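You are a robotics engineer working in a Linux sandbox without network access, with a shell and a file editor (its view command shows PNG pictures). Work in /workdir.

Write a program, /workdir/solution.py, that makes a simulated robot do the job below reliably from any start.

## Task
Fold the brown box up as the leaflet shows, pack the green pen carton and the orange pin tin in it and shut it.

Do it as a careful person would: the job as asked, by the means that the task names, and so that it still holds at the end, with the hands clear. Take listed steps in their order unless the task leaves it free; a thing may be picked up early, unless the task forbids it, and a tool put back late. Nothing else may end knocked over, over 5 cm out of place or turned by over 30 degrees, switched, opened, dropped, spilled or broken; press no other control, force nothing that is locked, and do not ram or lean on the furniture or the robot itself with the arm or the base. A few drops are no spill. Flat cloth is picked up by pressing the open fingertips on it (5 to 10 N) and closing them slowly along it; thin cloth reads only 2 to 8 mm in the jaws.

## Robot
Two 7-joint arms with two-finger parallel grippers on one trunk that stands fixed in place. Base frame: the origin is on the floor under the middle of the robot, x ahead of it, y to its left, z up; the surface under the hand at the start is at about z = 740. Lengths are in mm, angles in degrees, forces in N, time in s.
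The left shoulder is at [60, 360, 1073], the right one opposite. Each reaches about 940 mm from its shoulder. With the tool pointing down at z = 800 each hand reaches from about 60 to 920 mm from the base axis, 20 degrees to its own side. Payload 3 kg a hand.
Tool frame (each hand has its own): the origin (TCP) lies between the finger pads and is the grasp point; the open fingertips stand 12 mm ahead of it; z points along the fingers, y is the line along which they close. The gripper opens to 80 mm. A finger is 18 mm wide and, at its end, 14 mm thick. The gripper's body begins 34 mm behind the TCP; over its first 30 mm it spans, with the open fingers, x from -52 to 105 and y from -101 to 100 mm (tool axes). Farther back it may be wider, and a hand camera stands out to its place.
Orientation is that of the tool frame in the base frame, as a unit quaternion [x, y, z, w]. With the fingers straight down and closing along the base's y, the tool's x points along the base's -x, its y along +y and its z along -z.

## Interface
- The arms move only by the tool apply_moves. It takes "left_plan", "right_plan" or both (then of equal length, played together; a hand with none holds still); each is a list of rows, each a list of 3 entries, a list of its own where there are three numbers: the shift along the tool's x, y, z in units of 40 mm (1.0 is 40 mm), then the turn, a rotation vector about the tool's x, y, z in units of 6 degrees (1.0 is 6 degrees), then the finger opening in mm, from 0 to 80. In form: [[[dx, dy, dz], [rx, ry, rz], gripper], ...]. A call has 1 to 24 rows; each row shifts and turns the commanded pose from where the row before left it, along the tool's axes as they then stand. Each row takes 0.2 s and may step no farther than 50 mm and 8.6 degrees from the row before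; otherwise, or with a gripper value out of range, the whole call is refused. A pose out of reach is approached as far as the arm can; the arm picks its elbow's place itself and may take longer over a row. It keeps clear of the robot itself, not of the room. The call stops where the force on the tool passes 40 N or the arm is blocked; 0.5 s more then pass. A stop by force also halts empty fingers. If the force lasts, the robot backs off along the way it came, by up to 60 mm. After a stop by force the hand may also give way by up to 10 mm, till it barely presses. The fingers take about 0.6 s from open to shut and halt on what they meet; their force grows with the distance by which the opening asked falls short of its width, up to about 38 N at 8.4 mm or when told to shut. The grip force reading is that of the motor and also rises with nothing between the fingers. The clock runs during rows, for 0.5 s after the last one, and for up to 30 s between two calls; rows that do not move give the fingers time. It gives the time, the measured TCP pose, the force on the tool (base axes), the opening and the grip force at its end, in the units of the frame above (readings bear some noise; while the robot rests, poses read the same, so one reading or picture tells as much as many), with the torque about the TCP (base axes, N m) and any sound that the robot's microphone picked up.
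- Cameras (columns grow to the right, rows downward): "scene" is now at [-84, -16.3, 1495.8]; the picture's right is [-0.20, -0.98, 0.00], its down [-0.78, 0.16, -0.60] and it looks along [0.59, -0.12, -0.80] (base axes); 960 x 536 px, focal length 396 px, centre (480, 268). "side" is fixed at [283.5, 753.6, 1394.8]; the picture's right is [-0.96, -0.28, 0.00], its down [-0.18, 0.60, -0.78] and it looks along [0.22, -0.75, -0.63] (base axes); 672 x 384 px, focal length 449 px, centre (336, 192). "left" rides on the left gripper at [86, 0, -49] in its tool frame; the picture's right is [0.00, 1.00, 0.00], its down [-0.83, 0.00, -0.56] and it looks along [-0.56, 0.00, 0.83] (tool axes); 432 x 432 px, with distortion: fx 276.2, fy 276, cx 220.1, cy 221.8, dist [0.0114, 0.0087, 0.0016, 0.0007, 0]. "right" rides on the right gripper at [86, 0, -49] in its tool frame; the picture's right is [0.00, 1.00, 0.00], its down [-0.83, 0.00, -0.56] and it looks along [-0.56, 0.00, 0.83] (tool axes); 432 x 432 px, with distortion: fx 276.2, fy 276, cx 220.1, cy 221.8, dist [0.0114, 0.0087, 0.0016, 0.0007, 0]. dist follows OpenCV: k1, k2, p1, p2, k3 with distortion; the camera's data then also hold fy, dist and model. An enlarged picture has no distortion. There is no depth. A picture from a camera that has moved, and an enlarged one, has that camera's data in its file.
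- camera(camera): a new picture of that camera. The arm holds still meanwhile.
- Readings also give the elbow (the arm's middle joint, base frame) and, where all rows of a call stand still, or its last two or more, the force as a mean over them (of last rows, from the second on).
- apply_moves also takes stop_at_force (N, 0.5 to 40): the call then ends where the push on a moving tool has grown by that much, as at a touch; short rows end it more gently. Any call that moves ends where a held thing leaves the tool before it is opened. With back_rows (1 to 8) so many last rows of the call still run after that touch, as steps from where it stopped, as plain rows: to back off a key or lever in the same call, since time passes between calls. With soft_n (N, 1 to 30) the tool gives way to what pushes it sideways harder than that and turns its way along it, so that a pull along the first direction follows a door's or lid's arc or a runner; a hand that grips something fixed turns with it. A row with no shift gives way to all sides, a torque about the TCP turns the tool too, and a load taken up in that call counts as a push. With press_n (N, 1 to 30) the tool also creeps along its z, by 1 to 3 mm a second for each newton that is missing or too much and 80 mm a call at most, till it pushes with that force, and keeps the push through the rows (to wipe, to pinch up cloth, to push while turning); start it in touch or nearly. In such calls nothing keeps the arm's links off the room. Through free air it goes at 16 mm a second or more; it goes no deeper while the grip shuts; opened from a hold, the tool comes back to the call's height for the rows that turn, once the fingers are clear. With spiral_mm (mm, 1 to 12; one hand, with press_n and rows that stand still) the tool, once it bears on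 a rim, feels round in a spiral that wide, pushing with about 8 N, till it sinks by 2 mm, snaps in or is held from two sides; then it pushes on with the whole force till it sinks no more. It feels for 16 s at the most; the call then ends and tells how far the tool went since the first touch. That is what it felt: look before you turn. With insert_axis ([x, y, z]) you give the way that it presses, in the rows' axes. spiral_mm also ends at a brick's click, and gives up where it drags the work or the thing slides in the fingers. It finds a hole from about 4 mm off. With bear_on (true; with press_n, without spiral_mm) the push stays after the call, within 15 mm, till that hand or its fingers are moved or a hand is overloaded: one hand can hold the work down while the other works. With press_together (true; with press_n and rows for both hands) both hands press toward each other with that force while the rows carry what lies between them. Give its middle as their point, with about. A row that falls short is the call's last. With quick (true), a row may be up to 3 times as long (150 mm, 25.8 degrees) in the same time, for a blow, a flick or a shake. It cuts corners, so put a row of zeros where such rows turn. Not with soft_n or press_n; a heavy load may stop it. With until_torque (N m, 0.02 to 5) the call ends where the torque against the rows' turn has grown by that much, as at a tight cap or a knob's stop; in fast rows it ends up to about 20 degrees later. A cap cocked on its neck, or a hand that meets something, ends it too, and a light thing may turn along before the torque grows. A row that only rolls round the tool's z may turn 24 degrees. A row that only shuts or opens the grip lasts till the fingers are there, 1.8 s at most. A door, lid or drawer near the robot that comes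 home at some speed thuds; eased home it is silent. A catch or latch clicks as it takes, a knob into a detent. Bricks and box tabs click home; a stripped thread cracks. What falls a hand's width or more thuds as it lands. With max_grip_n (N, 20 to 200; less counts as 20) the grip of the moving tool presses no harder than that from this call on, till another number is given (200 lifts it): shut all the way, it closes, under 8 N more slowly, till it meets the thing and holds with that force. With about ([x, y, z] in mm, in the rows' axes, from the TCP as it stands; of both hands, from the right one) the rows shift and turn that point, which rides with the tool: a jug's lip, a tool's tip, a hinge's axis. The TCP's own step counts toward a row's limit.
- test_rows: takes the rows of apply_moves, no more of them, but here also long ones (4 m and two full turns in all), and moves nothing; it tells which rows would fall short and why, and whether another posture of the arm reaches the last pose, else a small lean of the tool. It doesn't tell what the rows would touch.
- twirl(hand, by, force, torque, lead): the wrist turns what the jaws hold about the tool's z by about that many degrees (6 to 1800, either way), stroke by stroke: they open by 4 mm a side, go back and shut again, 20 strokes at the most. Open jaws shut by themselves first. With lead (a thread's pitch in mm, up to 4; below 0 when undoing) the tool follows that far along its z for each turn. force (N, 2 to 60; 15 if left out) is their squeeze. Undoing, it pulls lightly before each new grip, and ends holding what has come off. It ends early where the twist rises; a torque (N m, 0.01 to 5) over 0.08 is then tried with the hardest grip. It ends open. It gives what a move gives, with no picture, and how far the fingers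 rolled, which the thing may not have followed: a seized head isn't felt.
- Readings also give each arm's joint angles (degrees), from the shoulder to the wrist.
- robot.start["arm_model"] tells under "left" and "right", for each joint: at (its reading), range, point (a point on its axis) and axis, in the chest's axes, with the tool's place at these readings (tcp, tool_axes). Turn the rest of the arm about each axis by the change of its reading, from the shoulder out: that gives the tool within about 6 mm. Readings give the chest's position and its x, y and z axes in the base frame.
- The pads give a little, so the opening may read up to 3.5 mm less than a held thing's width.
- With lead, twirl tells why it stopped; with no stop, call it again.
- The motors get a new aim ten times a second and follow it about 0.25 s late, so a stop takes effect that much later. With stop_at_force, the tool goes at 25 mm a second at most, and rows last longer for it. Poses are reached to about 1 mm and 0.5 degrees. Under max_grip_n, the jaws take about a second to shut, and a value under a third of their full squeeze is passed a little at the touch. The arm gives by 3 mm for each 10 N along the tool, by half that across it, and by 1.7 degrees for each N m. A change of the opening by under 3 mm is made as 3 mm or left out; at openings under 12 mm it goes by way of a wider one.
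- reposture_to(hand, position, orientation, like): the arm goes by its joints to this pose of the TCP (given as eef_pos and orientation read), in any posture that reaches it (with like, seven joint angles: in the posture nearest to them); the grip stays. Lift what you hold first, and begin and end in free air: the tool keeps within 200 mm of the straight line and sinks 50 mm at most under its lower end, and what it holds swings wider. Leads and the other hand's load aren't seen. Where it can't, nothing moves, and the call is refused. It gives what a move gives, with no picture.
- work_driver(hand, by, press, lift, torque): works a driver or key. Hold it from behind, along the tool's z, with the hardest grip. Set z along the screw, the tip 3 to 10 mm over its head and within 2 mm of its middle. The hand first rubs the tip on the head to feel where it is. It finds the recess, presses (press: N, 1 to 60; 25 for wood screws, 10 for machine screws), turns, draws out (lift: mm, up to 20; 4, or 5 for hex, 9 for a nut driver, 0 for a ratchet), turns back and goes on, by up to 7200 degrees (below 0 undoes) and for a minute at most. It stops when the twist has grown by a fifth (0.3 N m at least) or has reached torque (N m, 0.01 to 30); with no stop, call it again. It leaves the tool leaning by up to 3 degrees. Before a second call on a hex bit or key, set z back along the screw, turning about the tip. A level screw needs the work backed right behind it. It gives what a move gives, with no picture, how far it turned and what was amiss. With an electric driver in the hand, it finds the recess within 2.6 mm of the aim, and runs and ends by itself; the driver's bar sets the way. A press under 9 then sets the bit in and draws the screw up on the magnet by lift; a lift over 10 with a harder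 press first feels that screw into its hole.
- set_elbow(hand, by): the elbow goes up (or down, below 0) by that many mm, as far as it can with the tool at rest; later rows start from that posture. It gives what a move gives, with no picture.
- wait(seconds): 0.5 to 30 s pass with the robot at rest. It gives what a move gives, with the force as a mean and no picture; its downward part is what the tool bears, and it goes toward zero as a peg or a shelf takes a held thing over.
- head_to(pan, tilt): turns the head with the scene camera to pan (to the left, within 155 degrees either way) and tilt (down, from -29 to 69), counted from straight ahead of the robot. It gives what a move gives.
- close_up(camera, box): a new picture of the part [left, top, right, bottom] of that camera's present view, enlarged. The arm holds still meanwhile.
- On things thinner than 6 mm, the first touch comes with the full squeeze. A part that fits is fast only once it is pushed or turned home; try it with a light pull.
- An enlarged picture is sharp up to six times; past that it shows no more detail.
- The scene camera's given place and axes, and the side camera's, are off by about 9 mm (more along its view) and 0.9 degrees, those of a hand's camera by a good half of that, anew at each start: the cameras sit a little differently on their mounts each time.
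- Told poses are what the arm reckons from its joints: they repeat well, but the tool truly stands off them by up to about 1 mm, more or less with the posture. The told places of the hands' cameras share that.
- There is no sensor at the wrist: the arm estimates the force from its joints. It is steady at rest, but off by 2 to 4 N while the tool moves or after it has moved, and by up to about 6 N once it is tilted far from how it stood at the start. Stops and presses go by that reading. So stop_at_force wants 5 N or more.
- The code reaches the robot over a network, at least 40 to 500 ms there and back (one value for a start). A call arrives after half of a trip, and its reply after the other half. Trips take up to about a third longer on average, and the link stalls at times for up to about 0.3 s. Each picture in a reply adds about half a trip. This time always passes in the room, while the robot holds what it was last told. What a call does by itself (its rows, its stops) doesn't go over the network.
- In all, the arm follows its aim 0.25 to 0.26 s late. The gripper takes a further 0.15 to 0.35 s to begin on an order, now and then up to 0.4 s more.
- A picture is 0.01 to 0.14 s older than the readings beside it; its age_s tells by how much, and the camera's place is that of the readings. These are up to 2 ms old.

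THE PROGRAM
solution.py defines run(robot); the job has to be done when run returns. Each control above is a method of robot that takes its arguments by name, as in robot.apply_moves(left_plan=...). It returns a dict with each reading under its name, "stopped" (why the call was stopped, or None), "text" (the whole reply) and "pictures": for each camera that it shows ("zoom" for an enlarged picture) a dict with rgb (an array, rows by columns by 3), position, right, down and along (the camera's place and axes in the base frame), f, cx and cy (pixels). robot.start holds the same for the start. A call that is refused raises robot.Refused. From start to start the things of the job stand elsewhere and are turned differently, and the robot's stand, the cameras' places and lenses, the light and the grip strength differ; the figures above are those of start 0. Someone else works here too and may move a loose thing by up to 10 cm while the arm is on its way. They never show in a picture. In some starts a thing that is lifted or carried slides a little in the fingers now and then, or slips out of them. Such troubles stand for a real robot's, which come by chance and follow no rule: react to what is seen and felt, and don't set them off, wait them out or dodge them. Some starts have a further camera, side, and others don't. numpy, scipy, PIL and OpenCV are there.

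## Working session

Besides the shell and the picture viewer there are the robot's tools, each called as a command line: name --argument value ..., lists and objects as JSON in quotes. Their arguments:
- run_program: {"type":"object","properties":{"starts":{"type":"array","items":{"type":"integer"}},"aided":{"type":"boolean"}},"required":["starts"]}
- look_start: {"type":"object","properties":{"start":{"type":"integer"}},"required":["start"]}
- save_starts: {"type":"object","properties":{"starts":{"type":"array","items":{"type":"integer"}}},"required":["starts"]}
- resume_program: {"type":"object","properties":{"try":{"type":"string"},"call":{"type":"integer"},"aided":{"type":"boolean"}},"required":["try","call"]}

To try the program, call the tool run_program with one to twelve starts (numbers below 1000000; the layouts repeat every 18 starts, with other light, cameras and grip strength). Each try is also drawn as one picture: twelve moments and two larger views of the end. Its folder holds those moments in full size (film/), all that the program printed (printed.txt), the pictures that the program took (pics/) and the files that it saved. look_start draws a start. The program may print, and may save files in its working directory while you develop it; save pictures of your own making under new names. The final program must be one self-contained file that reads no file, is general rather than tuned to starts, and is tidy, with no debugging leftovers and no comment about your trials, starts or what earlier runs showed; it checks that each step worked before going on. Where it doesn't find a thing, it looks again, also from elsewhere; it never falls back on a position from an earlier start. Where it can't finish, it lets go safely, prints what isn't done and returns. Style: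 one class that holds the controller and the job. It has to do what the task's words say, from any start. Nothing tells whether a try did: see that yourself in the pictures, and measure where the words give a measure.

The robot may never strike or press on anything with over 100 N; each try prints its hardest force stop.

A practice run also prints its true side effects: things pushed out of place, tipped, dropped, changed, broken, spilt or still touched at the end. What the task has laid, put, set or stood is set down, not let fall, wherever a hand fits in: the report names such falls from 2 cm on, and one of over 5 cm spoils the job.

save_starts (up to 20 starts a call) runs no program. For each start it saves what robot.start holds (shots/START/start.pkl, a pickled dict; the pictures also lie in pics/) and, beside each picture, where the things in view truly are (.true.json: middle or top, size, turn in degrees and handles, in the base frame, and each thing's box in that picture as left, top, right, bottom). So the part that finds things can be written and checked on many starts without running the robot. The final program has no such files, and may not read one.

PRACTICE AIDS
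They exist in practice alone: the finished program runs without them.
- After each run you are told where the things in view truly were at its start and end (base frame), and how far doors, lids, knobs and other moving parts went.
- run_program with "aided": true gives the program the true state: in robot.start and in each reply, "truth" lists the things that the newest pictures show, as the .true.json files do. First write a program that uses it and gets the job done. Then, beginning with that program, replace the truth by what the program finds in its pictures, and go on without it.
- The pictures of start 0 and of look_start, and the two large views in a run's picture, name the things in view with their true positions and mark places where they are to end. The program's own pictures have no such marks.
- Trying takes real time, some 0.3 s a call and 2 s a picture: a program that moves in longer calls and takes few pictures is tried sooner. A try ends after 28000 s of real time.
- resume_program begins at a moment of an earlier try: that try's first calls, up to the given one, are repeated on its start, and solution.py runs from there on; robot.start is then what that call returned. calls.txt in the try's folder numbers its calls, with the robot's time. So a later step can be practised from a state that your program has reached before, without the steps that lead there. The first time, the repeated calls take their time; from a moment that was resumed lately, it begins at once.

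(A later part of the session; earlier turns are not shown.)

```bash
cd /workdir; ls; ls runs | tail -5; wc -l runs/054_start9/log.txt; cut -c1-190 runs/054_start9/log.txt | head -150
```

```text
__pycache__
b.sh
dev
ed.py
loc.py
m0.png
m1.png
m2.png
mk.sh
mont.py
pics
runs
shots
sim.py
solution.py
src
start0
t1.py
t2.py
t3.py
t4.py
t5.py
t6.py
t7.py
t8.py
t_col.py
t_fw.py
t_geo.py
t_guard.py
t_kin.py
t_like.py
t_list.py
t_loc.py
t_m.py
t_plan.py
t_post.py
t_rect.py
t_tin.py
t_top.py
t_v2.py
t_vis.py
v1.py
050_start9
051_start9
052_start9
053_start9
054_start9
265 runs/054_start9/log.txt
 210  410.6 ==== 5 rolling the front wall over them
 210  410.6 route [373. 116.  -0.] F44 [ 430. -110.    0.] BE86 LF86 LLW31 RLW36 L85
 211  412.7 ~ LFE=96 LS=82 RBE=-4 RFE=95 RS=83 [376. 114.   0.   0.]
 211  412.7 > hold left [  0. 148.   3.] 80
 214  417.7   . l cmd [  0.  148.    0.7] off [-0.3  0.7  2.2] a0.2 F [-1.  3. 11.] o 79.8
 215  419.2   . l cmd [  0.  148.   -3.6] off [-0.3  0.6  6.3] a0.2 F [-4.  4. 24.] o 79.8
 217  420.6 match right True est [376.2 114.5   0.3] LS=83 LFE=96 RS=84 RFE=99 | err [0.4 0.9 0.2] RBE=-4 RFE=95
 217  420.6 > lift_front_wall
 217  420.6   > push_edge right [  -0.  -196.3   -0. ] [-0. -1. -0.] 3.4
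 219  427.4     . r cmd [   0.  -215.8   -2. ] off [-0.8  1.   2.5] a0.3 F [-4. -4. 12.] o 0.0
 221  430.7     . r cmd [   0.  -205.7    0.4] off [-0.5 -3.9  0. ] a0.5 F [ -0. -14.   9.] o 0.0
 221  430.7     = (array([   0. , -205.7,    0.4]), np.float64(3.9276782678450672))
 222  434.2   ~ FW=3 WT=4 
 224  439.2 > curl_front_wall
 227  446.7   ~ FW=-0 IW=98 WT=20 
 229  455.5   ~ FW=57 IW=85 
 231  460.5   ~ FW=22 IW=56 WT=10 
 234  465.7 match right True est [376.6 116.2   0.4] FW=22 WT=23 IW=44 LS=82 LFE=96 RS=84 RFE=100 | err [0.  1.5 0.1] RBE=-4 IW=56 WT=10
 234  465.7 > roll_front_wall
 237  476.9   ~ FW=85 IW=84 WT=16 
 238  478.9   ~ FW=92 LFE=108 RFE=105 
 238  478.9   . r cmd [  0.  -64.3  40.5] off [-0.8  2.5  5.7] a1.2 F [-3.  1. 20.] o 45.2
 239  480.4   STOP stopped in row 4 (right hand): the force on the tool passed its limit at 45 N (t [[3.0, -0.0, 2.0], [-0.0, 0.0, 3.0]]
 239  480.4   interrupted: stopped in row 4 (right hand): the force on the tool passed its limit 
 239  480.4 > withdraw
 240  482.4   ~ LFE=96 RFE=95 [377. 117.   0.   0.]
 241  484.1   ~ FW=50 IW=56 WT=10 
 247  496.9 ==== 5 rolling the front wall over them
 247  496.9 route [377. 116.   0.] F45 [ 430. -110.    0.] BE86 LF86 LLW31 RLW36 L85
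 247  496.9 > hold left [  0. 148.   3.] 80
 249  504.7   posture left [-112.   45.  123.  163.  -47.   56.   51.]
 252  510.4   . l cmd [  0.  148.   -3.4] off [-0.9 -0.7  6.3] a0.2 F [-2.  4. 22.] o 80.0
 254  516.3 posture right [-35.  35.  88. 133. -45.  55.  -8.]
 256  517.4 match right True est [377.5 116.4   0.6] FW=49 WT=24 IW=46 LS=83 LFE=96 RS=84 RFE=100 | err [ 0.1 -0.3  0.1] RBE=-4 IW=56 WT=10
 256  517.4 > roll_front_wall
 259  528.7   ~ FW=90 IW=81 WT=15 
 260  530.7   ~ IW=93 
 261  532.4   ~ IW=107 LFE=89 RFE=90 WT=20 
 262  534.2   ~ IW=111 WT=25 
 262  534.2   . r cmd [  0.  -66.5  26. ] off [1.  1.8 6.3] a0.8 F [-1.  1. 13.] o 36.0
 262  534.2 > seat_front_wall
 263  536.0   ~ IW=115 LS=85 WT=28 
 263  536.0   . r cmd [  0.  -70.5  25. ] off [0.7 3.2 4.2] a0.5 F [1. 7. 7.] o 31.0
 264  537.5   ~ IW=118 RS=86 WT=34 
 264  537.5   . r cmd [  0. -74.  25.] off [0.5 3.5 2.8] a0.4 F [-2.  7.  5.] o 25.2
 265  538.9   ~ IW=124 WT=39 
 266  540.7   ~ WT=52 
 267  542.3   ~ LS=88 WT=57 
 268  545.9   STOP stopped in row 14 (right hand): the force on the tool passed its limit at 40 N ( [[0.0, 3.0, 2.0], [1.0, 0.0, 0.0]]
 269  547.6   ~ IW=119 WT=60 
 269  547.6   . r cmd [  0. -78.  14.] off [2.  0.2 5.6] a0.5 F [ 2. -3. 14.] o 9.0
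 271  555.7   ~ IW=103 RS=89 WT=77 
 271  555.7   . r cmd [  0. -78.   7.] off [1.1 0.7 5.7] a0.5 F [-1. -6. 30.] o 9.2
 272  559.2   . r cmd [  0. -78.   5.] off [0.3 0.4 7.4] a0.5 F [ 1. -5. 29.] o 9.2
 273  561.0   ! heard: click, click
 273  561.0   ~ IW=100 WT=80 
 273  561.0   . r cmd [  0. -78.  14.] off [-0.1  0.3 -1.6] a0.4 F [ 4. -0.  8.] o 9.5
 275  568.4   . r cmd [ -0. -78.   6.] off [-0.1  0.9  6.1] a0.4 F [-2. -4. 22.] o 9.5
 280  578.1 match right True est [377.  118.3   0.2] FW=91 WT=53 IW=107 LS=90 LFE=96 RS=90 RFE=100 | err [0.2 1.2 0.1] RBE=-4 WT=81 IW=98
 280  578.1 => True est [377.  118.3   0.2] FW=90 WT=90 IW=90 LS=90 LFE=90 RS=90 RFE=90 | err [0.2 1.2 0.1] RBE=-4 WT=81 IW=98
 280  578.1 ==== 6 folding the back ears in
 280  578.1 route [ 430. -110.    0.] BE86 LF86 LLW31 RLW36 L85
 280  578.1 > drag back ears [ 430. -110.    0.]
 282  584.6   > pinch_front_wall
 285  595.1   ~  [ 429. -111.    0.    0.]
 290  603.5 match right True est [ 429.2 -109.7    0.3] FW=92 WT=90 IW=90 LS=90 LFE=90 RS=90 RFE=90 | err [0.3 0.9 0.2] WT=79 IW=100 RBE=-4
 290  603.5 route [ 429. -110.    0.] BE86 LF86 LLW30 RLW38 L83
 290  603.5 > hold right [  0.  -79.   58.3] 80
 292  608.1   . r cmd [  0. -79.  56.] off [0.7 1.2 2.9] a0.5 F [-2. -2.  9.] o 80.0
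 293  609.5   . r cmd [  0.  -79.   52.4] off [0.7 1.6 6.2] a0.5 F [-5. -1. 17.] o 80.0
 295  615.1 posture left [-61.  36.  97. 141. -46.  55. -21.]
 297  616.2 match left True est [ 430.1 -109.7    0.4] FW=90 WT=90 IW=90 LS=89 LFE=90 RS=90 RFE=90 | err [0.6 0.9 0.2] WT=79 IW=100 RBE=-4
 297  616.2 > fold_ear left left back
 299  621.8   ~ LBE=96 
 300  623.7   ~ LBE=48 
 301  626.6   ~ LBE=124 
 302  627.9   ~ LBE=142 
 303  629.1   ~ LBE=162 LS=90 
 305  635.6   ~ LBE=135 [ 431. -111.    0.    0.]
 306  637.2   ~ LBE=95 
 310  642.5   match left True est [ 432.  -110.3    0.1] FW=90 WT=90 IW=90 LS=92 LFE=90 LBE=93 RS=90 RFE=90 | err [0.6 0.9 0.2] WT=81 IW=99 RBE=-4
 310  642.5 > fold_ear left right back
 312  647.9   ~ RBE=96 
 313  649.8   ~ RBE=48 
 314  652.8   ~ RBE=125 
 315  654.2   ~ RBE=144 
 316  655.3   ~ RBE=164 
 318  661.8   ~ RBE=136 
 319  663.0   ~ RBE=96 
 323  668.5   match left True est [ 431.9 -110.6    0.1] FW=90 WT=90 IW=90 LS=92 LFE=90 LBE=93 RS=91 RFE=90 RBE=93 | err [0.7 0.8 0.1] WT=81 IW=98
 323  668.5 => True est [ 431.9 -110.6    0.1] FW=90 WT=90 IW=90 LS=92 LFE=90 LBE=93 RS=91 RFE=90 RBE=93 | err [0.7 0.8 0.1] WT=81 IW=98
 323  668.5 ==== 7 folding the lid's flap
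 323  668.5 route [ 432. -111.    0.] LF85 LLW32 RLW35 L86
 324  670.6 > hold right [  0.  156.    5.1] 70
 328  677.8   . r cmd [  0.  156.   -1.5] off [1.2 0.4 6.2] a0.3 F [-5. -4. 18.] o 70.0
 330  678.9 match left True est [ 431.6 -110.1    0.1] FW=89 WT=90 IW=90 LF=6 LS=94 LFE=90 LBE=93 RS=91 RFE=90 RBE=93 | err [0.7 1.2 0.2] LF=0 IW=98 WT=81
 330  678.9 > lift left lid flap
 330  678.9   > push_edge left [  0.  335.5   0. ] [0. 1. 0.] 5.3
 332  684.9     . l cmd [ -0. 355.  -2.] off [-0.6 -1.5  2.5] a0.2 F [-1.  1. 14.] o 0.0
 334  688.2     . l cmd [ -0.  342.    0.4] off [ 0.2  4.9 -0. ] a0.6 F [-0. 18. 11.] o 0.0
 334  688.2     = (array([  0. , 342.1,   0.4]), np.float64(4.919537921954657))
 335  691.7   ~ LF=34 [ 432. -114.    0.    0.]
 335  691.7   . l cmd [ -0.  332.3  29.2] off [ 0.3  4.4 -0.7] a0.8 F [-0. 16.  7.] o 0.0
 336  693.5   ~ LF=12 [ 432. -112.    0.    0.]
 339  698.8 match left True est [ 432.6 -111.     0.2] FW=89 WT=90 IW=90 LF=13 LS=94 LFE=90 LBE=93 RS=91 RFE=90 RBE=93 | err [0.4 0.8 0.1] IW=98 WT=81
 339  698.8 > fold left lid flap 112
 341  706.0   ~ LF=111 
 343  713.7   ~ LF=64 
 346  717.0 match left True est [ 432.9 -110.8    0.2] FW=90 WT=90 IW=90 LF=66 LS=93 LFE=90 LBE=93 RS=91 RFE=90 RBE=93 | err [0.7 0.9 0.2] IW=98 WT=81
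 346  717.0 => True est [ 432.9 -110.8    0.2] FW=90 WT=90 IW=90 LF=66 LS=93 LFE=90 LBE=93 RS=91 RFE=90 RBE=93 | err [0.7 0.9 0.2] IW=98 WT=81
 346  717.0 ==== 8 folding the lid's left wing
 346  717.0 route [ 433. -111.    0.] LLW33 RLW34 L87
 347  719.1 > hold right [  0.  156.    5.1] 70
 351  725.8   . r cmd [  0.  156.   -1.7] off [1.6 0.  6.3] a0.3 F [-4. -3. 17.] o 70.2
 353  726.9 match left True est [ 432.8 -110.8    0.2] FW=91 WT=90 IW=90 LF=66 LS=93 LFE=90 LBE=93 RS=91 RFE=90 RBE=93 | err [0.6 1.  0.2] IW=98 WT=81
 353  726.9 > lift left left lid wing
 353  726.9   > push_edge left [-134.3  232.     0. ] [-1.  0.  0.] 5.3
 355  732.9     . l cmd [-153.8  232.    -2. ] off [ 0.5 -1.4  2.4] a0.6 F [ 1.  2. 17.] o 0.0
 356  734.0     . l cmd [-153.8  232.     0.3] off [ 0.5 -1.4  0.1] a0.5 F [ 1.  1. 10.] o 0.0
 357  736.2     . l cmd [-140.9  232.     0.3] off [-5.5 -1.5 -0. ] a0.7 F [-12.   1.  11.] o 0.0
 357  736.2     = (array([-140.9,  232. ,    0.3]), np.float64(5.547279780650996))
 358  739.7   ~ LLW=32 [ 434. -112.   -1.    0.]
 359  741.5   ~ LLW=10 
 362  746.6 match left True est [ 434.5 -110.8   -0.8] FW=91 WT=90 IW=90 LF=65 LS=93 LLW=9 LFE=90 LBE=93 RS=91 RFE=90 RBE=93 | err [1.  0.6 0.2] IW=98 WT=81
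 362  746.6 > lift left left lid wing
 362  746.6   > push_edge left [-134.3  232.     0. ] [-1.  0.  0.] 5.3
 364  751.7     . l cmd [-153.8  232.    -2. ] off [-0.8 -1.5  2.5] a0.6 F [-0. -0. 18.] o 0.0
 365  752.9     . l cmd [-153.8  232.     0.4] off [-0.8 -1.5  0.1] a0.5 F [ 2.  0. 10.] o 0.0
 366  755.0     . l cmd [-140.9  232.     0.4] off [-6.8 -0.8 -0.2] a0.8 F [-14.   1.  14.] o 0.0
 366  755.0     = (array([-140.9,  232. ,    0.4]), np.float64(6.819532086267287))
 367  758.5   ~ LLW=44 
 367  758.5   . l cmd [-131.2  232.    28.9] off [-3.6 -0.6 -2.2] a0.1 F [-5.  2. -0.] o 0.0 j [ -5.  17.  39. 160. -26.  15. -33.]
 368  760.2   ~ LLW=19 
 371  764.5 match left True est [ 434.2 -111.    -0.9] FW=91 WT=90 IW=90 LF=65 LS=93 LLW=19 LFE=90 LBE=93 RS=91 RFE=90 RBE=93 | err [0.8 0.6 0.2] IW=98 WT=81
 371  764.5 > fold left left lid wing 165
 374  774.1   ~ LLW=160 [ 432. -112.   -1.    0.]
 376  782.2   ~ LLW=95 
 379  786.1 match left True est [ 433.4 -111.4   -1.3] FW=91 WT=90 IW=90 LF=65 LS=93 LLW=95 LFE=90 LBE=93 RS=91 RFE=90 RBE=93 | err [1.2 0.2 0.3] IW=98 WT=81
 379  786.1 => True est [ 433.4 -111.4   -1.3] FW=91 WT=90 IW=90 LF=65 LS=93 LLW=95 LFE=90 LBE=93 RS=91 RFE=90 RBE=93 | err [1.2 0.2 0.3] IW=98 WT=81
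 379  786.1 ==== 9 folding the lid's right wing
 379  786.1 route [ 433. -111.   -1.] RLW27 L83
 380  788.0 > hold right [  0.  156.    5.1] 70
 383  793.0   . r cmd [  0.  156.    2.8] off [1.7 0.2 2.2] a0.3 F [-3. -2.  9.] o 70.2
 384  794.5   . r cmd [  0.  156.   -1.5] off [1.7 0.3 6.3] a0.3 F [-5. -4. 19.] o 70.2
 386  795.7 match left True est [ 432.4 -111.4   -1.2] FW=91 WT=90 IW=90 LF=65 LS=93 LLW=95 LFE=90 LBE=93 RS=91 RFE=90 RBE=93 | err [0.9 0.5 0.2] IW=98 WT=81
 386  795.7 > lift left right lid wing
 386  795.7   > push_edge left [134.3 232.    0. ] [1. 0. 0.] 5.3
 388  800.6     . l cmd [153.8 232.   -2. ] off [ 0.5 -0.5  2.7] a0.3 F [-2.  2.  8.] o 0.0
 390  803.9     . l cmd [140.9 232.    0.6] off [ 4.   1.2 -0.1] a0.4 F [11.  0.  0.] o 0.0
 391  804.9     . l cmd [138.9 232.    0.6] off [5.3 1.7 0.1] a0.5 F [14.  1. -0.] o 0.0
```

```bash
cd /workdir; wc -l src/*.py dev/*.py; cat src/a_model.py src/b_move.py
```

```text
   263 src/a_model.py
   142 src/b_move.py
   242 src/c_see.py
   175 src/d_room.py
   369 src/e_fold.py
     1 dev/conf.py
    17 dev/d1.py
     9 dev/d2.py
    23 dev/e1.py
    18 dev/e2.py
    21 dev/e3.py
    21 dev/e4.py
    32 dev/e5.py
    26 dev/e6.py
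    17 dev/e7.py
    30 dev/e8.py
    96 dev/j1.py
    82 dev/j1_old.py
    34 dev/j2.py
    67 dev/j3.py
    72 dev/kin.py
    88 dev/lib0.py
     5 dev/lib1.py
    91 dev/log.py
     2 dev/r1.py
    17 dev/r2.py
    20 dev/r3.py
    15 dev/r4.py
     3 dev/r5.py
    10 dev/r6.py
     4 dev/r7.py
     3 dev/r8.py
  2015 total
"""Folds the brown box as its leaflet shows, packs the pen carton and the pin tin, and shuts it.

Lengths are in mm, angles in degrees. Work on the box is described in the box's own frame: the origin
is on the table under the middle of its floor, y runs from the front wall to the lid and z is up.
A "place" is x, y and yaw on the table. A hand's position is that of the middle between its fingertips.
"""
from contextlib import suppress
from itertools import product
from types import SimpleNamespace

import cv2
import numpy as np
from scipy.ndimage import distance_transform_edt, map_coordinates
from scipy.optimize import least_squares
from scipy.spatial.transform import Rotation

EX, EY, EZ = np.eye(3)
TABLE = 740.0


# ---------------------------------------------------------------- geometry

def rot(axis, angle):
    return cv2.Rodrigues(np.radians(angle) * np.asarray(axis, float))[0]


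def pose(position, turn=np.eye(3)):
    result = np.eye(4)
    result[:3, :3], result[:3, 3] = turn, position
    return result


def frame(place, height=0.0):
    return pose([place[0], place[1], TABLE + height], rot(EZ, place[2]))


def carried(transform, points):
    return np.asarray(points, float) @ transform[:3, :3].T + transform[:3, 3]


def spread(places, points):
    """The x and y of points, given in a thing's own frame, for each of the thing's places."""
    places, points = np.asarray(places, float)[..., None, :], np.asarray(points, float)
    cos, sin = np.cos(np.radians(places[..., 2])), np.sin(np.radians(places[..., 2]))
    return np.stack([places[..., 0] + cos * points[:, 0] - sin * points[:, 1],
                     places[..., 1] + sin * points[:, 0] + cos * points[:, 1]], -1)


def apart(a, b):
    """The distance and the angle between two poses."""
    return (np.linalg.norm(a[:3, 3] - b[:3, 3]),
            np.degrees(Rotation.from_matrix(a[:3, :3].T @ b[:3, :3]).magnitude()))


def between(a, b, share):
    turn = Rotation.from_matrix(a[:3, :3].T @ b[:3, :3]).as_rotvec()
    return pose(a[:3, 3] + share * (b[:3, 3] - a[:3, 3]),
                a[:3, :3] @ Rotation.from_rotvec(share * turn).as_matrix())


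def ray(angle):
    """The direction that rises by this angle from y toward z."""
    return rot(EX, angle) @ EY


# ---------------------------------------------------------------- the robot

HANDS = ("left", "right")
OUTWARD = {"left": 1, "right": -1}
SHOULDER = {hand: np.array([60.0, 360.0 * OUTWARD[hand]]) for hand in HANDS}
REACH = (285, 760)          # from shoulder to wrist, seen from above
ELBOW_OUT = np.array([[-126, 40, 121, 160, -44, 53, 32], [-35, 49, 49, 80, -38, 68, 19]])
ELBOW_OUT_AT = (350, 720)   # how far straight ahead of the shoulder these two postures hold the tool
TIP = 12.3                  # from the TCP to the fingertips
THICK, WIDE = 14.5, 17.5    # a fingertip, along and across the line of closing
ALONG = np.diag([-1.0, 1.0, -1.0])                                       # fingers close along y
ACROSS = {hand: rot(EZ, -90 * OUTWARD[hand]) @ ALONG for hand in HANDS}  # along x, camera outward
PARKED = {hand: pose([400, 540 * OUTWARD[hand], 1060], rot(EZ, -45 * OUTWARD[hand]) @ ALONG)
          for hand in HANDS}


def hand_hull(position, turn, opening):
    """The outermost points of the fingertips, the gripper's body and its camera."""
    points = [(x, y * (opening / 2 + THICK), 0) for x, y in product((-9, 9), (-1, 1))]
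    points += [(x, y, -46) for x, y in product((-30, 30), (-101, 101))] + [(-52, 0, -56), (105, 0, -60)]
    return carried(pose(position, turn), points)


# ---------------------------------------------------------------- the box and the goods

def band(half, y0, y1, half_at_end=None):
    end = half_at_end or half
    return [(-half, y0), (half, y0), (end, y1), (-end, y1)]


def panel(parent, hinge, axis, outline):
    """A piece of card that folds up about an axis; points along its rim are kept for finding it."""
    corners = np.array([(x, y, 0.0) for x, y in outline])
    hinge, axis = np.array([*hinge, 0.0]), np.array(axis, float)
    out, rim = np.cross(EZ, axis), []
    for a, b in zip(corners, np.roll(corners, -1, 0)):
        length = np.linalg.norm(b - a)
        along, count = (b - a) / length, max(1, int(length / 6))
        normal = np.cross(along, EZ) * np.sign(np.cross(along, EZ) @ (a - corners.mean(0)))
        rim += [(a + (b - a) * (i + 0.5) / count, along, normal) for i in range(count)]
    return SimpleNamespace(parent=parent, hinge=hinge, axis=axis, out=out, rim=np.array(rim),
                           length=((corners - hinge) @ out).max(),
                           solid=np.vstack([corners - CARD / 2 * EZ, corners + CARD / 2 * EZ]))


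CARD = 3.0
WALL = 55.1                 # from hinge to hinge
LID = 153.1
HALF_X, HALF_Y = 91.5, 81.5
WALL_TOP = np.array([0.0, -79.0, 58.3])
SIDES = {"left": -1, "right": 1}
ENDS = {"front": -1, "back": 1}
PANELS = {
    "floor": panel(None, (0, 0), EX, band(HALF_X, -HALF_Y, HALF_Y)),
    "front wall": panel("floor", (0, -HALF_Y), -EX, band(93, -HALF_Y, -136.6)),
    "wall top": panel("front wall", (0, -136.6), -EX, band(89, -136.6, -143.4)),
    "inner wall": panel("wall top", (0, -143.4), -EX, band(89, -143.4, -196.3, 86.3)),
    "back wall": panel("floor", (0, HALF_Y), EX, band(HALF_X, HALF_Y, 136.6)),
    "lid": panel("back wall", (0, 136.6), EX, band(87, 136.6, 289.7)),
    "lid flap": panel("lid", (0, 289.7), EX, band(82.3, 289.7, 335.5, 70.8)),
}
EAR = np.array([(94.5, 78.3), (144.8, 78.3), (144.8, 117.5), (135, 137.8), (94.5, 137.8)])
WING = np.array([(87, 141.5), (100, 145.3), (110.5, 154), (120, 166), (134.3, 193.5), (134.3, 263.4), (87, 282.5)])
for _side, _k in SIDES.items():
    PANELS[f"{_side} side"] = panel("floor", (_k * HALF_X, 20), -_k * EY, [
        (_k * HALF_X, -78.3), (_k * 146.7, -78.3), (_k * 146.7, 78.3), (_k * HALF_X, 78.3)])
    PANELS[f"{_side} lid wing"] = panel("lid", (_k * 87, 232), -_k * EY, WING * (_k, 1))
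    for _end, _m in ENDS.items():
        PANELS[f"{_side} {_end} ear"] = panel(f"{_side} side", (0, _m * 78.3), _m * EX, EAR * (_k, _m))


def panel_frames(place, angles):
    frames = {"floor": frame(place, CARD / 2)}
    for name, angle in angles.items():
        part = PANELS[name]
        turn = rot(part.axis, angle)
        frames[name] = frames[part.parent] @ pose(part.hinge - turn @ part.hinge, turn)
    return frames


def good(width, outline):
    return SimpleNamespace(width=width, outline=np.array(outline, float),
                           solid=np.array([(x, y, z) for x, y in outline for z in (0, 18)], float))


CARTON, TIN = "green pen carton", "orange pin tin"
GOODS = {CARTON: good(42, list(product((-70, -35, 0, 35, 70), (-21, 21)))),
         TIN: good(54, [(rot(EZ, angle) @ EX)[:2] * 27 for angle in range(0, 360, 15)])}
GRASP_HEIGHT = 7.0


def station(outline, support, *stands):
    """The room that a step takes: the card's outline, what must rest on the table, the hands' farthest stands."""
    hull = np.vstack([hand_hull(position, turn, opening) for _, position, turn, opening in stands])
    corners = np.array(outline, float)
    rim = np.vstack([np.linspace(a, b, 5)[:-1] for a, b in zip(corners, np.roll(corners, -1, 0))])
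    return SimpleNamespace(points=np.vstack([np.c_[rim, np.zeros(len(rim))], hull]), support=np.array(support),
                           wrists=[(hand, position - 220 * turn[:, 2]) for hand, position, turn, _ in stands])


FLAT = [(-88, -200), (88, -200), (147, -138), (147, 138), (135, 264), (71, 336),
        (-71, 336), (-135, 264), (-147, 138), (-147, -138)]
TRAY = [(-94, -84), (94, -84), (135, 190), (135, 264), (71, 336), (-71, 336), (-135, 264), (-135, 190)]
STATIONS = {
    **{f"{side} side": station(FLAT, band(70, -80, 150), ("left", (-52 * k, 95, 3), ALONG, 80),
                               ("right", (170 * k, 20, 0), ACROSS["right"], 0),
                               ("right", (170 * k, -55, 3), ACROSS["right"], 0)) for side, k in SIDES.items()},
    "front": station(FLAT, band(70, -170, 200), ("left", (0, 148, 3), ALONG, 80), ("right", (0, -245, 3), ALONG, 44),
                     *(("right", (99 * k, -152, 17), ACROSS["right"], 70) for k in SIDES.values())),
    "back ears": station(TRAY, band(80, -85, 85), ("right", WALL_TOP, ACROSS["right"], 80),
                         *(("left", (99 * k, 152, 17), ACROSS["left"], 70) for k in SIDES.values())),
    "lid flap": station(TRAY, band(70, -85, 200), ("right", (0, 156, 5), ACROSS["right"], 70),
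                        ("left", (0, 356, 0), ALONG, 0)),
    **{f"{side} lid wing": station(TRAY, band(70, -85, 200), ("right", (0, 156, 5), ACROSS["right"], 70),
                                   ("left", (158 * k, 236, 0), ACROSS["left"], 0)) for side, k in SIDES.items()},
    "lid": station(TRAY, band(85, -82, 82), ("right", (0, -78, 28), ALONG, 40),
                   ("right", WALL_TOP, rot(EX, 45) @ ACROSS["right"], 60),
                   ("left", (0, 380, 50), rot(EX, -30) @ ALONG, 0), ("left", (0, 45, 60), ALONG, 80)),
}
STAGES = (["left side", "right side", "front"], ["back ears", "lid flap", "left lid wing", "right lid wing"], ["lid"])


# ---------------------------------------------------------------- pictures and the map of the table

def develop(camera, picture):
    """A picture without distortion, sorted by how its colours differ from the table's green."""
    lens = np.array([[picture["f"], 0, picture["cx"]], [0, picture.get("fy", picture["f"]), picture["cy"]], [0, 0, 1]])
    rgb = picture["rgb"]
    if "dist" in picture:
        rgb = cv2.undistort(rgb, lens, np.asarray(picture["dist"], float))
    red, green, blue = np.log(cv2.GaussianBlur(rgb.astype(np.float32), (0, 0), 0.7) + 4).transpose(2, 0, 1)
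    warm, cold, lit = red - green, blue - green, red > np.log(30)
    greenish = (warm < -0.06) & (warm > -0.33) & (cold < -0.03) & (green > np.log(70))
    warm -= np.median(np.append(warm[greenish], [-0.16] * 300))
    cold -= np.median(np.append(cold[greenish], [-0.14] * 300))
    tin = (warm > 0.58) & (cold < -0.38) & (red > np.log(55))
    card = (warm > 0.2) & (warm - cold > 0.3) & lit & ~tin
    table = (abs(warm) < 0.12) & (abs(cold) < 0.11) & lit
    carton = (warm < -0.22) & (cold < -0.05) & (green > np.log(35))
    axes = np.array([picture["right"], picture["down"], picture["along"]]).T
    return SimpleNamespace(camera=camera, lens=lens, pose=pose(picture["position"], axes), light=green,
                           brown=warm - cold / 2, card=card, table=table, masks={CARTON: carton, TIN: tin},
                           vote=np.where(card, 1, np.where(table, -1, -0.25)).astype(np.float32))


def sample(image, pixels):
    return map_coordinates(image, [pixels[..., 1], pixels[..., 0]], order=1, mode="nearest", output=float)


def paint(canvas, points):
    """Fills the convex hull of these pixels."""
    cv2.fillConvexPoly(canvas, cv2.convexHull((np.clip(points, -3000, 3000) * 16).astype(np.int32)), 1, shift=4)
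    return canvas


def card_edges(view, pixels, normals, reach):
    """How far out along each normal the card's edge lies, and where there is one within reach."""
    steps = np.arange(-reach - 3, reach + 3.1, 0.5)
    line = pixels[:, None] + steps[:, None] * normals[:, None]
    brown = sample(view.brown, line)
    plausible = (sample(view.card, line)[:, :-12] > 0.5) & (brown[:, :-12] - brown[:, 12:] > 0.17)
    fall = (brown[:, 4:-8] - brown[:, 8:-4]) * plausible * (1 - 0.3 * (steps[6:-6] / reach) ** 2)
    best = fall.argmax(1)
    window = np.take_along_axis(brown, best[:, None] + np.arange(13), 1)
    inner, outer = window[:, :2].mean(1, keepdims=True), window[:, -2:].mean(1, keepdims=True)
    share = np.clip((window - outer) / np.maximum(inner - outer, 0.05), 0, 1)
    return steps[best] + (share.sum(1) - 0.5) / 2, fall.max(1) > 0.07


CELL = 3.0
MAP_CORNER = np.array([120.0, -560.0])
MAP_POINTS = MAP_CORNER + CELL * np.stack(np.meshgrid(np.arange(310), np.arange(470)), -1)
PLACES = np.array(list(product(range(270, 721, 10), range(-240, 361, 10), range(-30, 31, 6))), float)


def cells(points):
    return (np.asarray(points)[..., :2] - MAP_CORNER) / CELL


def empty_map():
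    return np.zeros(MAP_POINTS.shape[:2], np.uint8)


def distance_to(mask):
    """For each cell of the map, the distance to the marked area; below zero within it."""
    mask = mask.astype(bool)
    return CELL * (distance_transform_edt(~mask) - distance_transform_edt(mask))


def least(distances, places, points):
    """For each place of a thing, the least value of a distance map at the thing's points."""
    return sample(distances, cells(spread(places, points))).min(-1)


def reach_margin(hand, wrists):
    distance = np.linalg.norm(wrists - SHOULDER[hand], axis=-1)
    return np.minimum(distance - REACH[0], REACH[1] - distance)


class BoxJob:
    """The controller and the job.

    A move that is stopped raises InterruptedError, upon which the step is tried afresh from what is
    then seen. RuntimeError ends the job.
    """

    def __init__(self, robot):
        self.robot = robot
        self.now = robot.start
        self.aim = {hand: self.tcp(hand) for hand in HANDS}
        self.opening = dict.fromkeys(HANDS, 80.0)
        self.working = set()
        self.clicks = 0
        self.mount = {camera: np.zeros(6) for camera in ("scene", *HANDS)}
        self.place = np.zeros(3)
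        self.angle = {name: 0.0 for name in PANELS if name != "floor"}
        self.goods = {}
        self.clear = self.support = None

    # ------------------------------------------------------------ moving

    def call(self, control, **arguments):
        reply = getattr(self.robot, control)(**arguments)
        self.now = {**self.now, **reply}
        self.clicks += reply["text"].count("click")
        return reply

    def wait(self, seconds):
        self.call("wait", seconds=seconds)

    def tcp(self, hand):
        return pose(self.now[f"{hand}_eef_pos"], Rotation.from_quat(self.now[f"{hand}_orientation"]).as_matrix())

    def at(self, position, turn, place=None):
        """The TCP's pose that has the fingertips at a position in the box's frame, or in that of a place."""
        return frame(self.place if place is None else place) @ pose(position - TIP * turn[:, 2], turn)

    def tip(self, hand, measured=False):
        """Where in the box's frame the fingertips are told to be, or are, and how the hand is turned."""
        tool = np.linalg.inv(frame(self.place)) @ (self.tcp(hand) if measured else self.aim[hand])
        return tool[:3, 3] + TIP * tool[:3, 2], tool[:3, :3]

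    def play(self, paths, step=30.0, turn=7.0, hold=0, feel=None):
        """Moves hands through their poses together; with feel (N), tells whether a touch ended it."""
        marks = {hand: [self.aim[hand]] for hand in paths}
        for goals in zip(*paths.values()):
            legs = [(marks[hand][-1], goal) for hand, goal in zip(paths, goals)]
            count = int(np.ceil(max(1, np.max([np.divide(apart(*leg), (step, turn)) for leg in legs]) - 1e-6)))
            for hand, leg in zip(paths, legs):
                marks[hand] += [between(*leg, (i + 1) / count) for i in range(count)]
        rows = {}
        for hand, poses in marks.items():
            poses += poses[-1:] * hold
            shifts = [np.linalg.inv(a) @ b for a, b in zip(poses, poses[1:])]
            rows[f"{hand}_plan"] = [[(shift[:3, 3] / 40).tolist(),
                                     (Rotation.from_matrix(shift[:3, :3]).as_rotvec(degrees=True) / 6).tolist(),
                                     float(self.opening[hand])] for shift in shifts]
        for first in range(0, len(shifts), 24):
            arguments = {name: plan[first:first + 24] for name, plan in rows.items()}
            stopped = self.call("apply_moves", **arguments, **({"stop_at_force": feel} if feel else {}))["stopped"]
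            if stopped:
                self.aim = {hand: self.tcp(hand) for hand in HANDS}
                if feel:
                    return True
                raise InterruptedError(stopped)
        self.aim.update({hand: poses[-1] for hand, poses in marks.items()})
        return False

    def move(self, hand, *poses, opening=None, **how):
        if opening is not None:
            self.opening[hand] = opening
        return self.play({hand: poses or [self.aim[hand]]}, **how)

    def grip(self, hand, opening):
        opens = opening > self.opening[hand]
        self.move(hand, opening=opening, hold=4)
        if opens:
            self.aim[hand] = self.tcp(hand)

    def rise(self, hand, height=90.0):
        position, turn = self.tip(hand)
        if position[2] < height - 1:
            self.move(hand, self.at([*position[:2], height], turn), step=25)
        if apart(self.aim[hand], self.tcp(hand))[0] > 2.5:
            self.aim[hand] = self.tcp(hand)

    def hop(self, hand, position, turn, opening=None, over=85.0, place=None):
        """Up, across and down to a position. A hand that comes from its parking place sets its elbow out."""
        if hand not in self.working:
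            above = self.at([*position[:2], max(position[2], 200)], turn, place)
            self.move(hand, above, step=45, turn=8.5)
            self.set_elbow(hand, above)
            self.working.add(hand)
        self.rise(hand, over)
        self.move(hand, self.at([*position[:2], max(position[2], over)], turn, place), self.at(position, turn, place),
                  opening=opening, step=40, turn=8.5)

    def set_elbow(self, hand, goal):
        """Takes the posture with the elbow outward, which leaves the other arm the most room."""
        x, y = goal[:2, 3] - SHOULDER[hand]
        bearing = -OUTWARD[hand] * np.degrees(np.arctan2(y, x))
        yaw = -OUTWARD[hand] * np.degrees(np.arctan2(-goal[1, 0], -goal[0, 0]))
        joints = np.array([np.interp(np.hypot(x, y), ELBOW_OUT_AT, ends) for ends in ELBOW_OUT.T])
        joints[[0, 6]] += bearing, bearing - yaw
        with suppress(self.robot.Refused):
            self.call("reposture_to", hand=hand, position=goal[:3, 3].tolist(), like=joints.tolist(),
                      orientation=Rotation.from_matrix(goal[:3, :3]).as_quat().tolist())
        self.aim[hand] = self.tcp(hand)

    def park(self, *hands):
        hands = [hand for hand in hands if apart(self.aim[hand], PARKED[hand])[0] > 20]
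        for hand in hands:
            self.rise(hand, 200)
            self.working.discard(hand)
        if hands:
            self.play({hand: [PARKED[hand]] for hand in hands}, step=45, turn=8.5)

    def withdraw(self):
        """Lets go, and draws both hands back along their fingers and away."""
        for hand in sorted(self.working, reverse=True):
            with suppress(InterruptedError):
                self.grip(hand, min(80, max(self.opening[hand], self.now[f"{hand}_opening"] + 16)))
            with suppress(InterruptedError):
                self.move(hand, self.aim[hand] @ pose([0, 0, -60]), step=12)
        for hand in HANDS:
            with suppress(InterruptedError):
                self.park(hand)

    def touch(self, hand, height):
        """Lowers the fingertips onto what is expected at this height, and tells where they meet it."""
        position, turn = self.tip(hand)
        depths = (4, 2.8, 1.7, 0.7, -0.3, -1.3, -2.3)
        self.move(hand, *(self.at([*position[:2], height + depth], turn) for depth in depths), step=8)
        return self.tip(hand, measured=True)[0][2]

    def hold(self, hand, position, turn, opening=80, depth=6.5, over=85.0):
        """Holds the card down with the fingertips, by aiming this far below the touch."""
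        self.hop(hand, position + 10 * EZ, turn, opening, over)
        self.move(hand, self.at([*position[:2], self.touch(hand, position[2]) - depth], turn), step=1.2)
```

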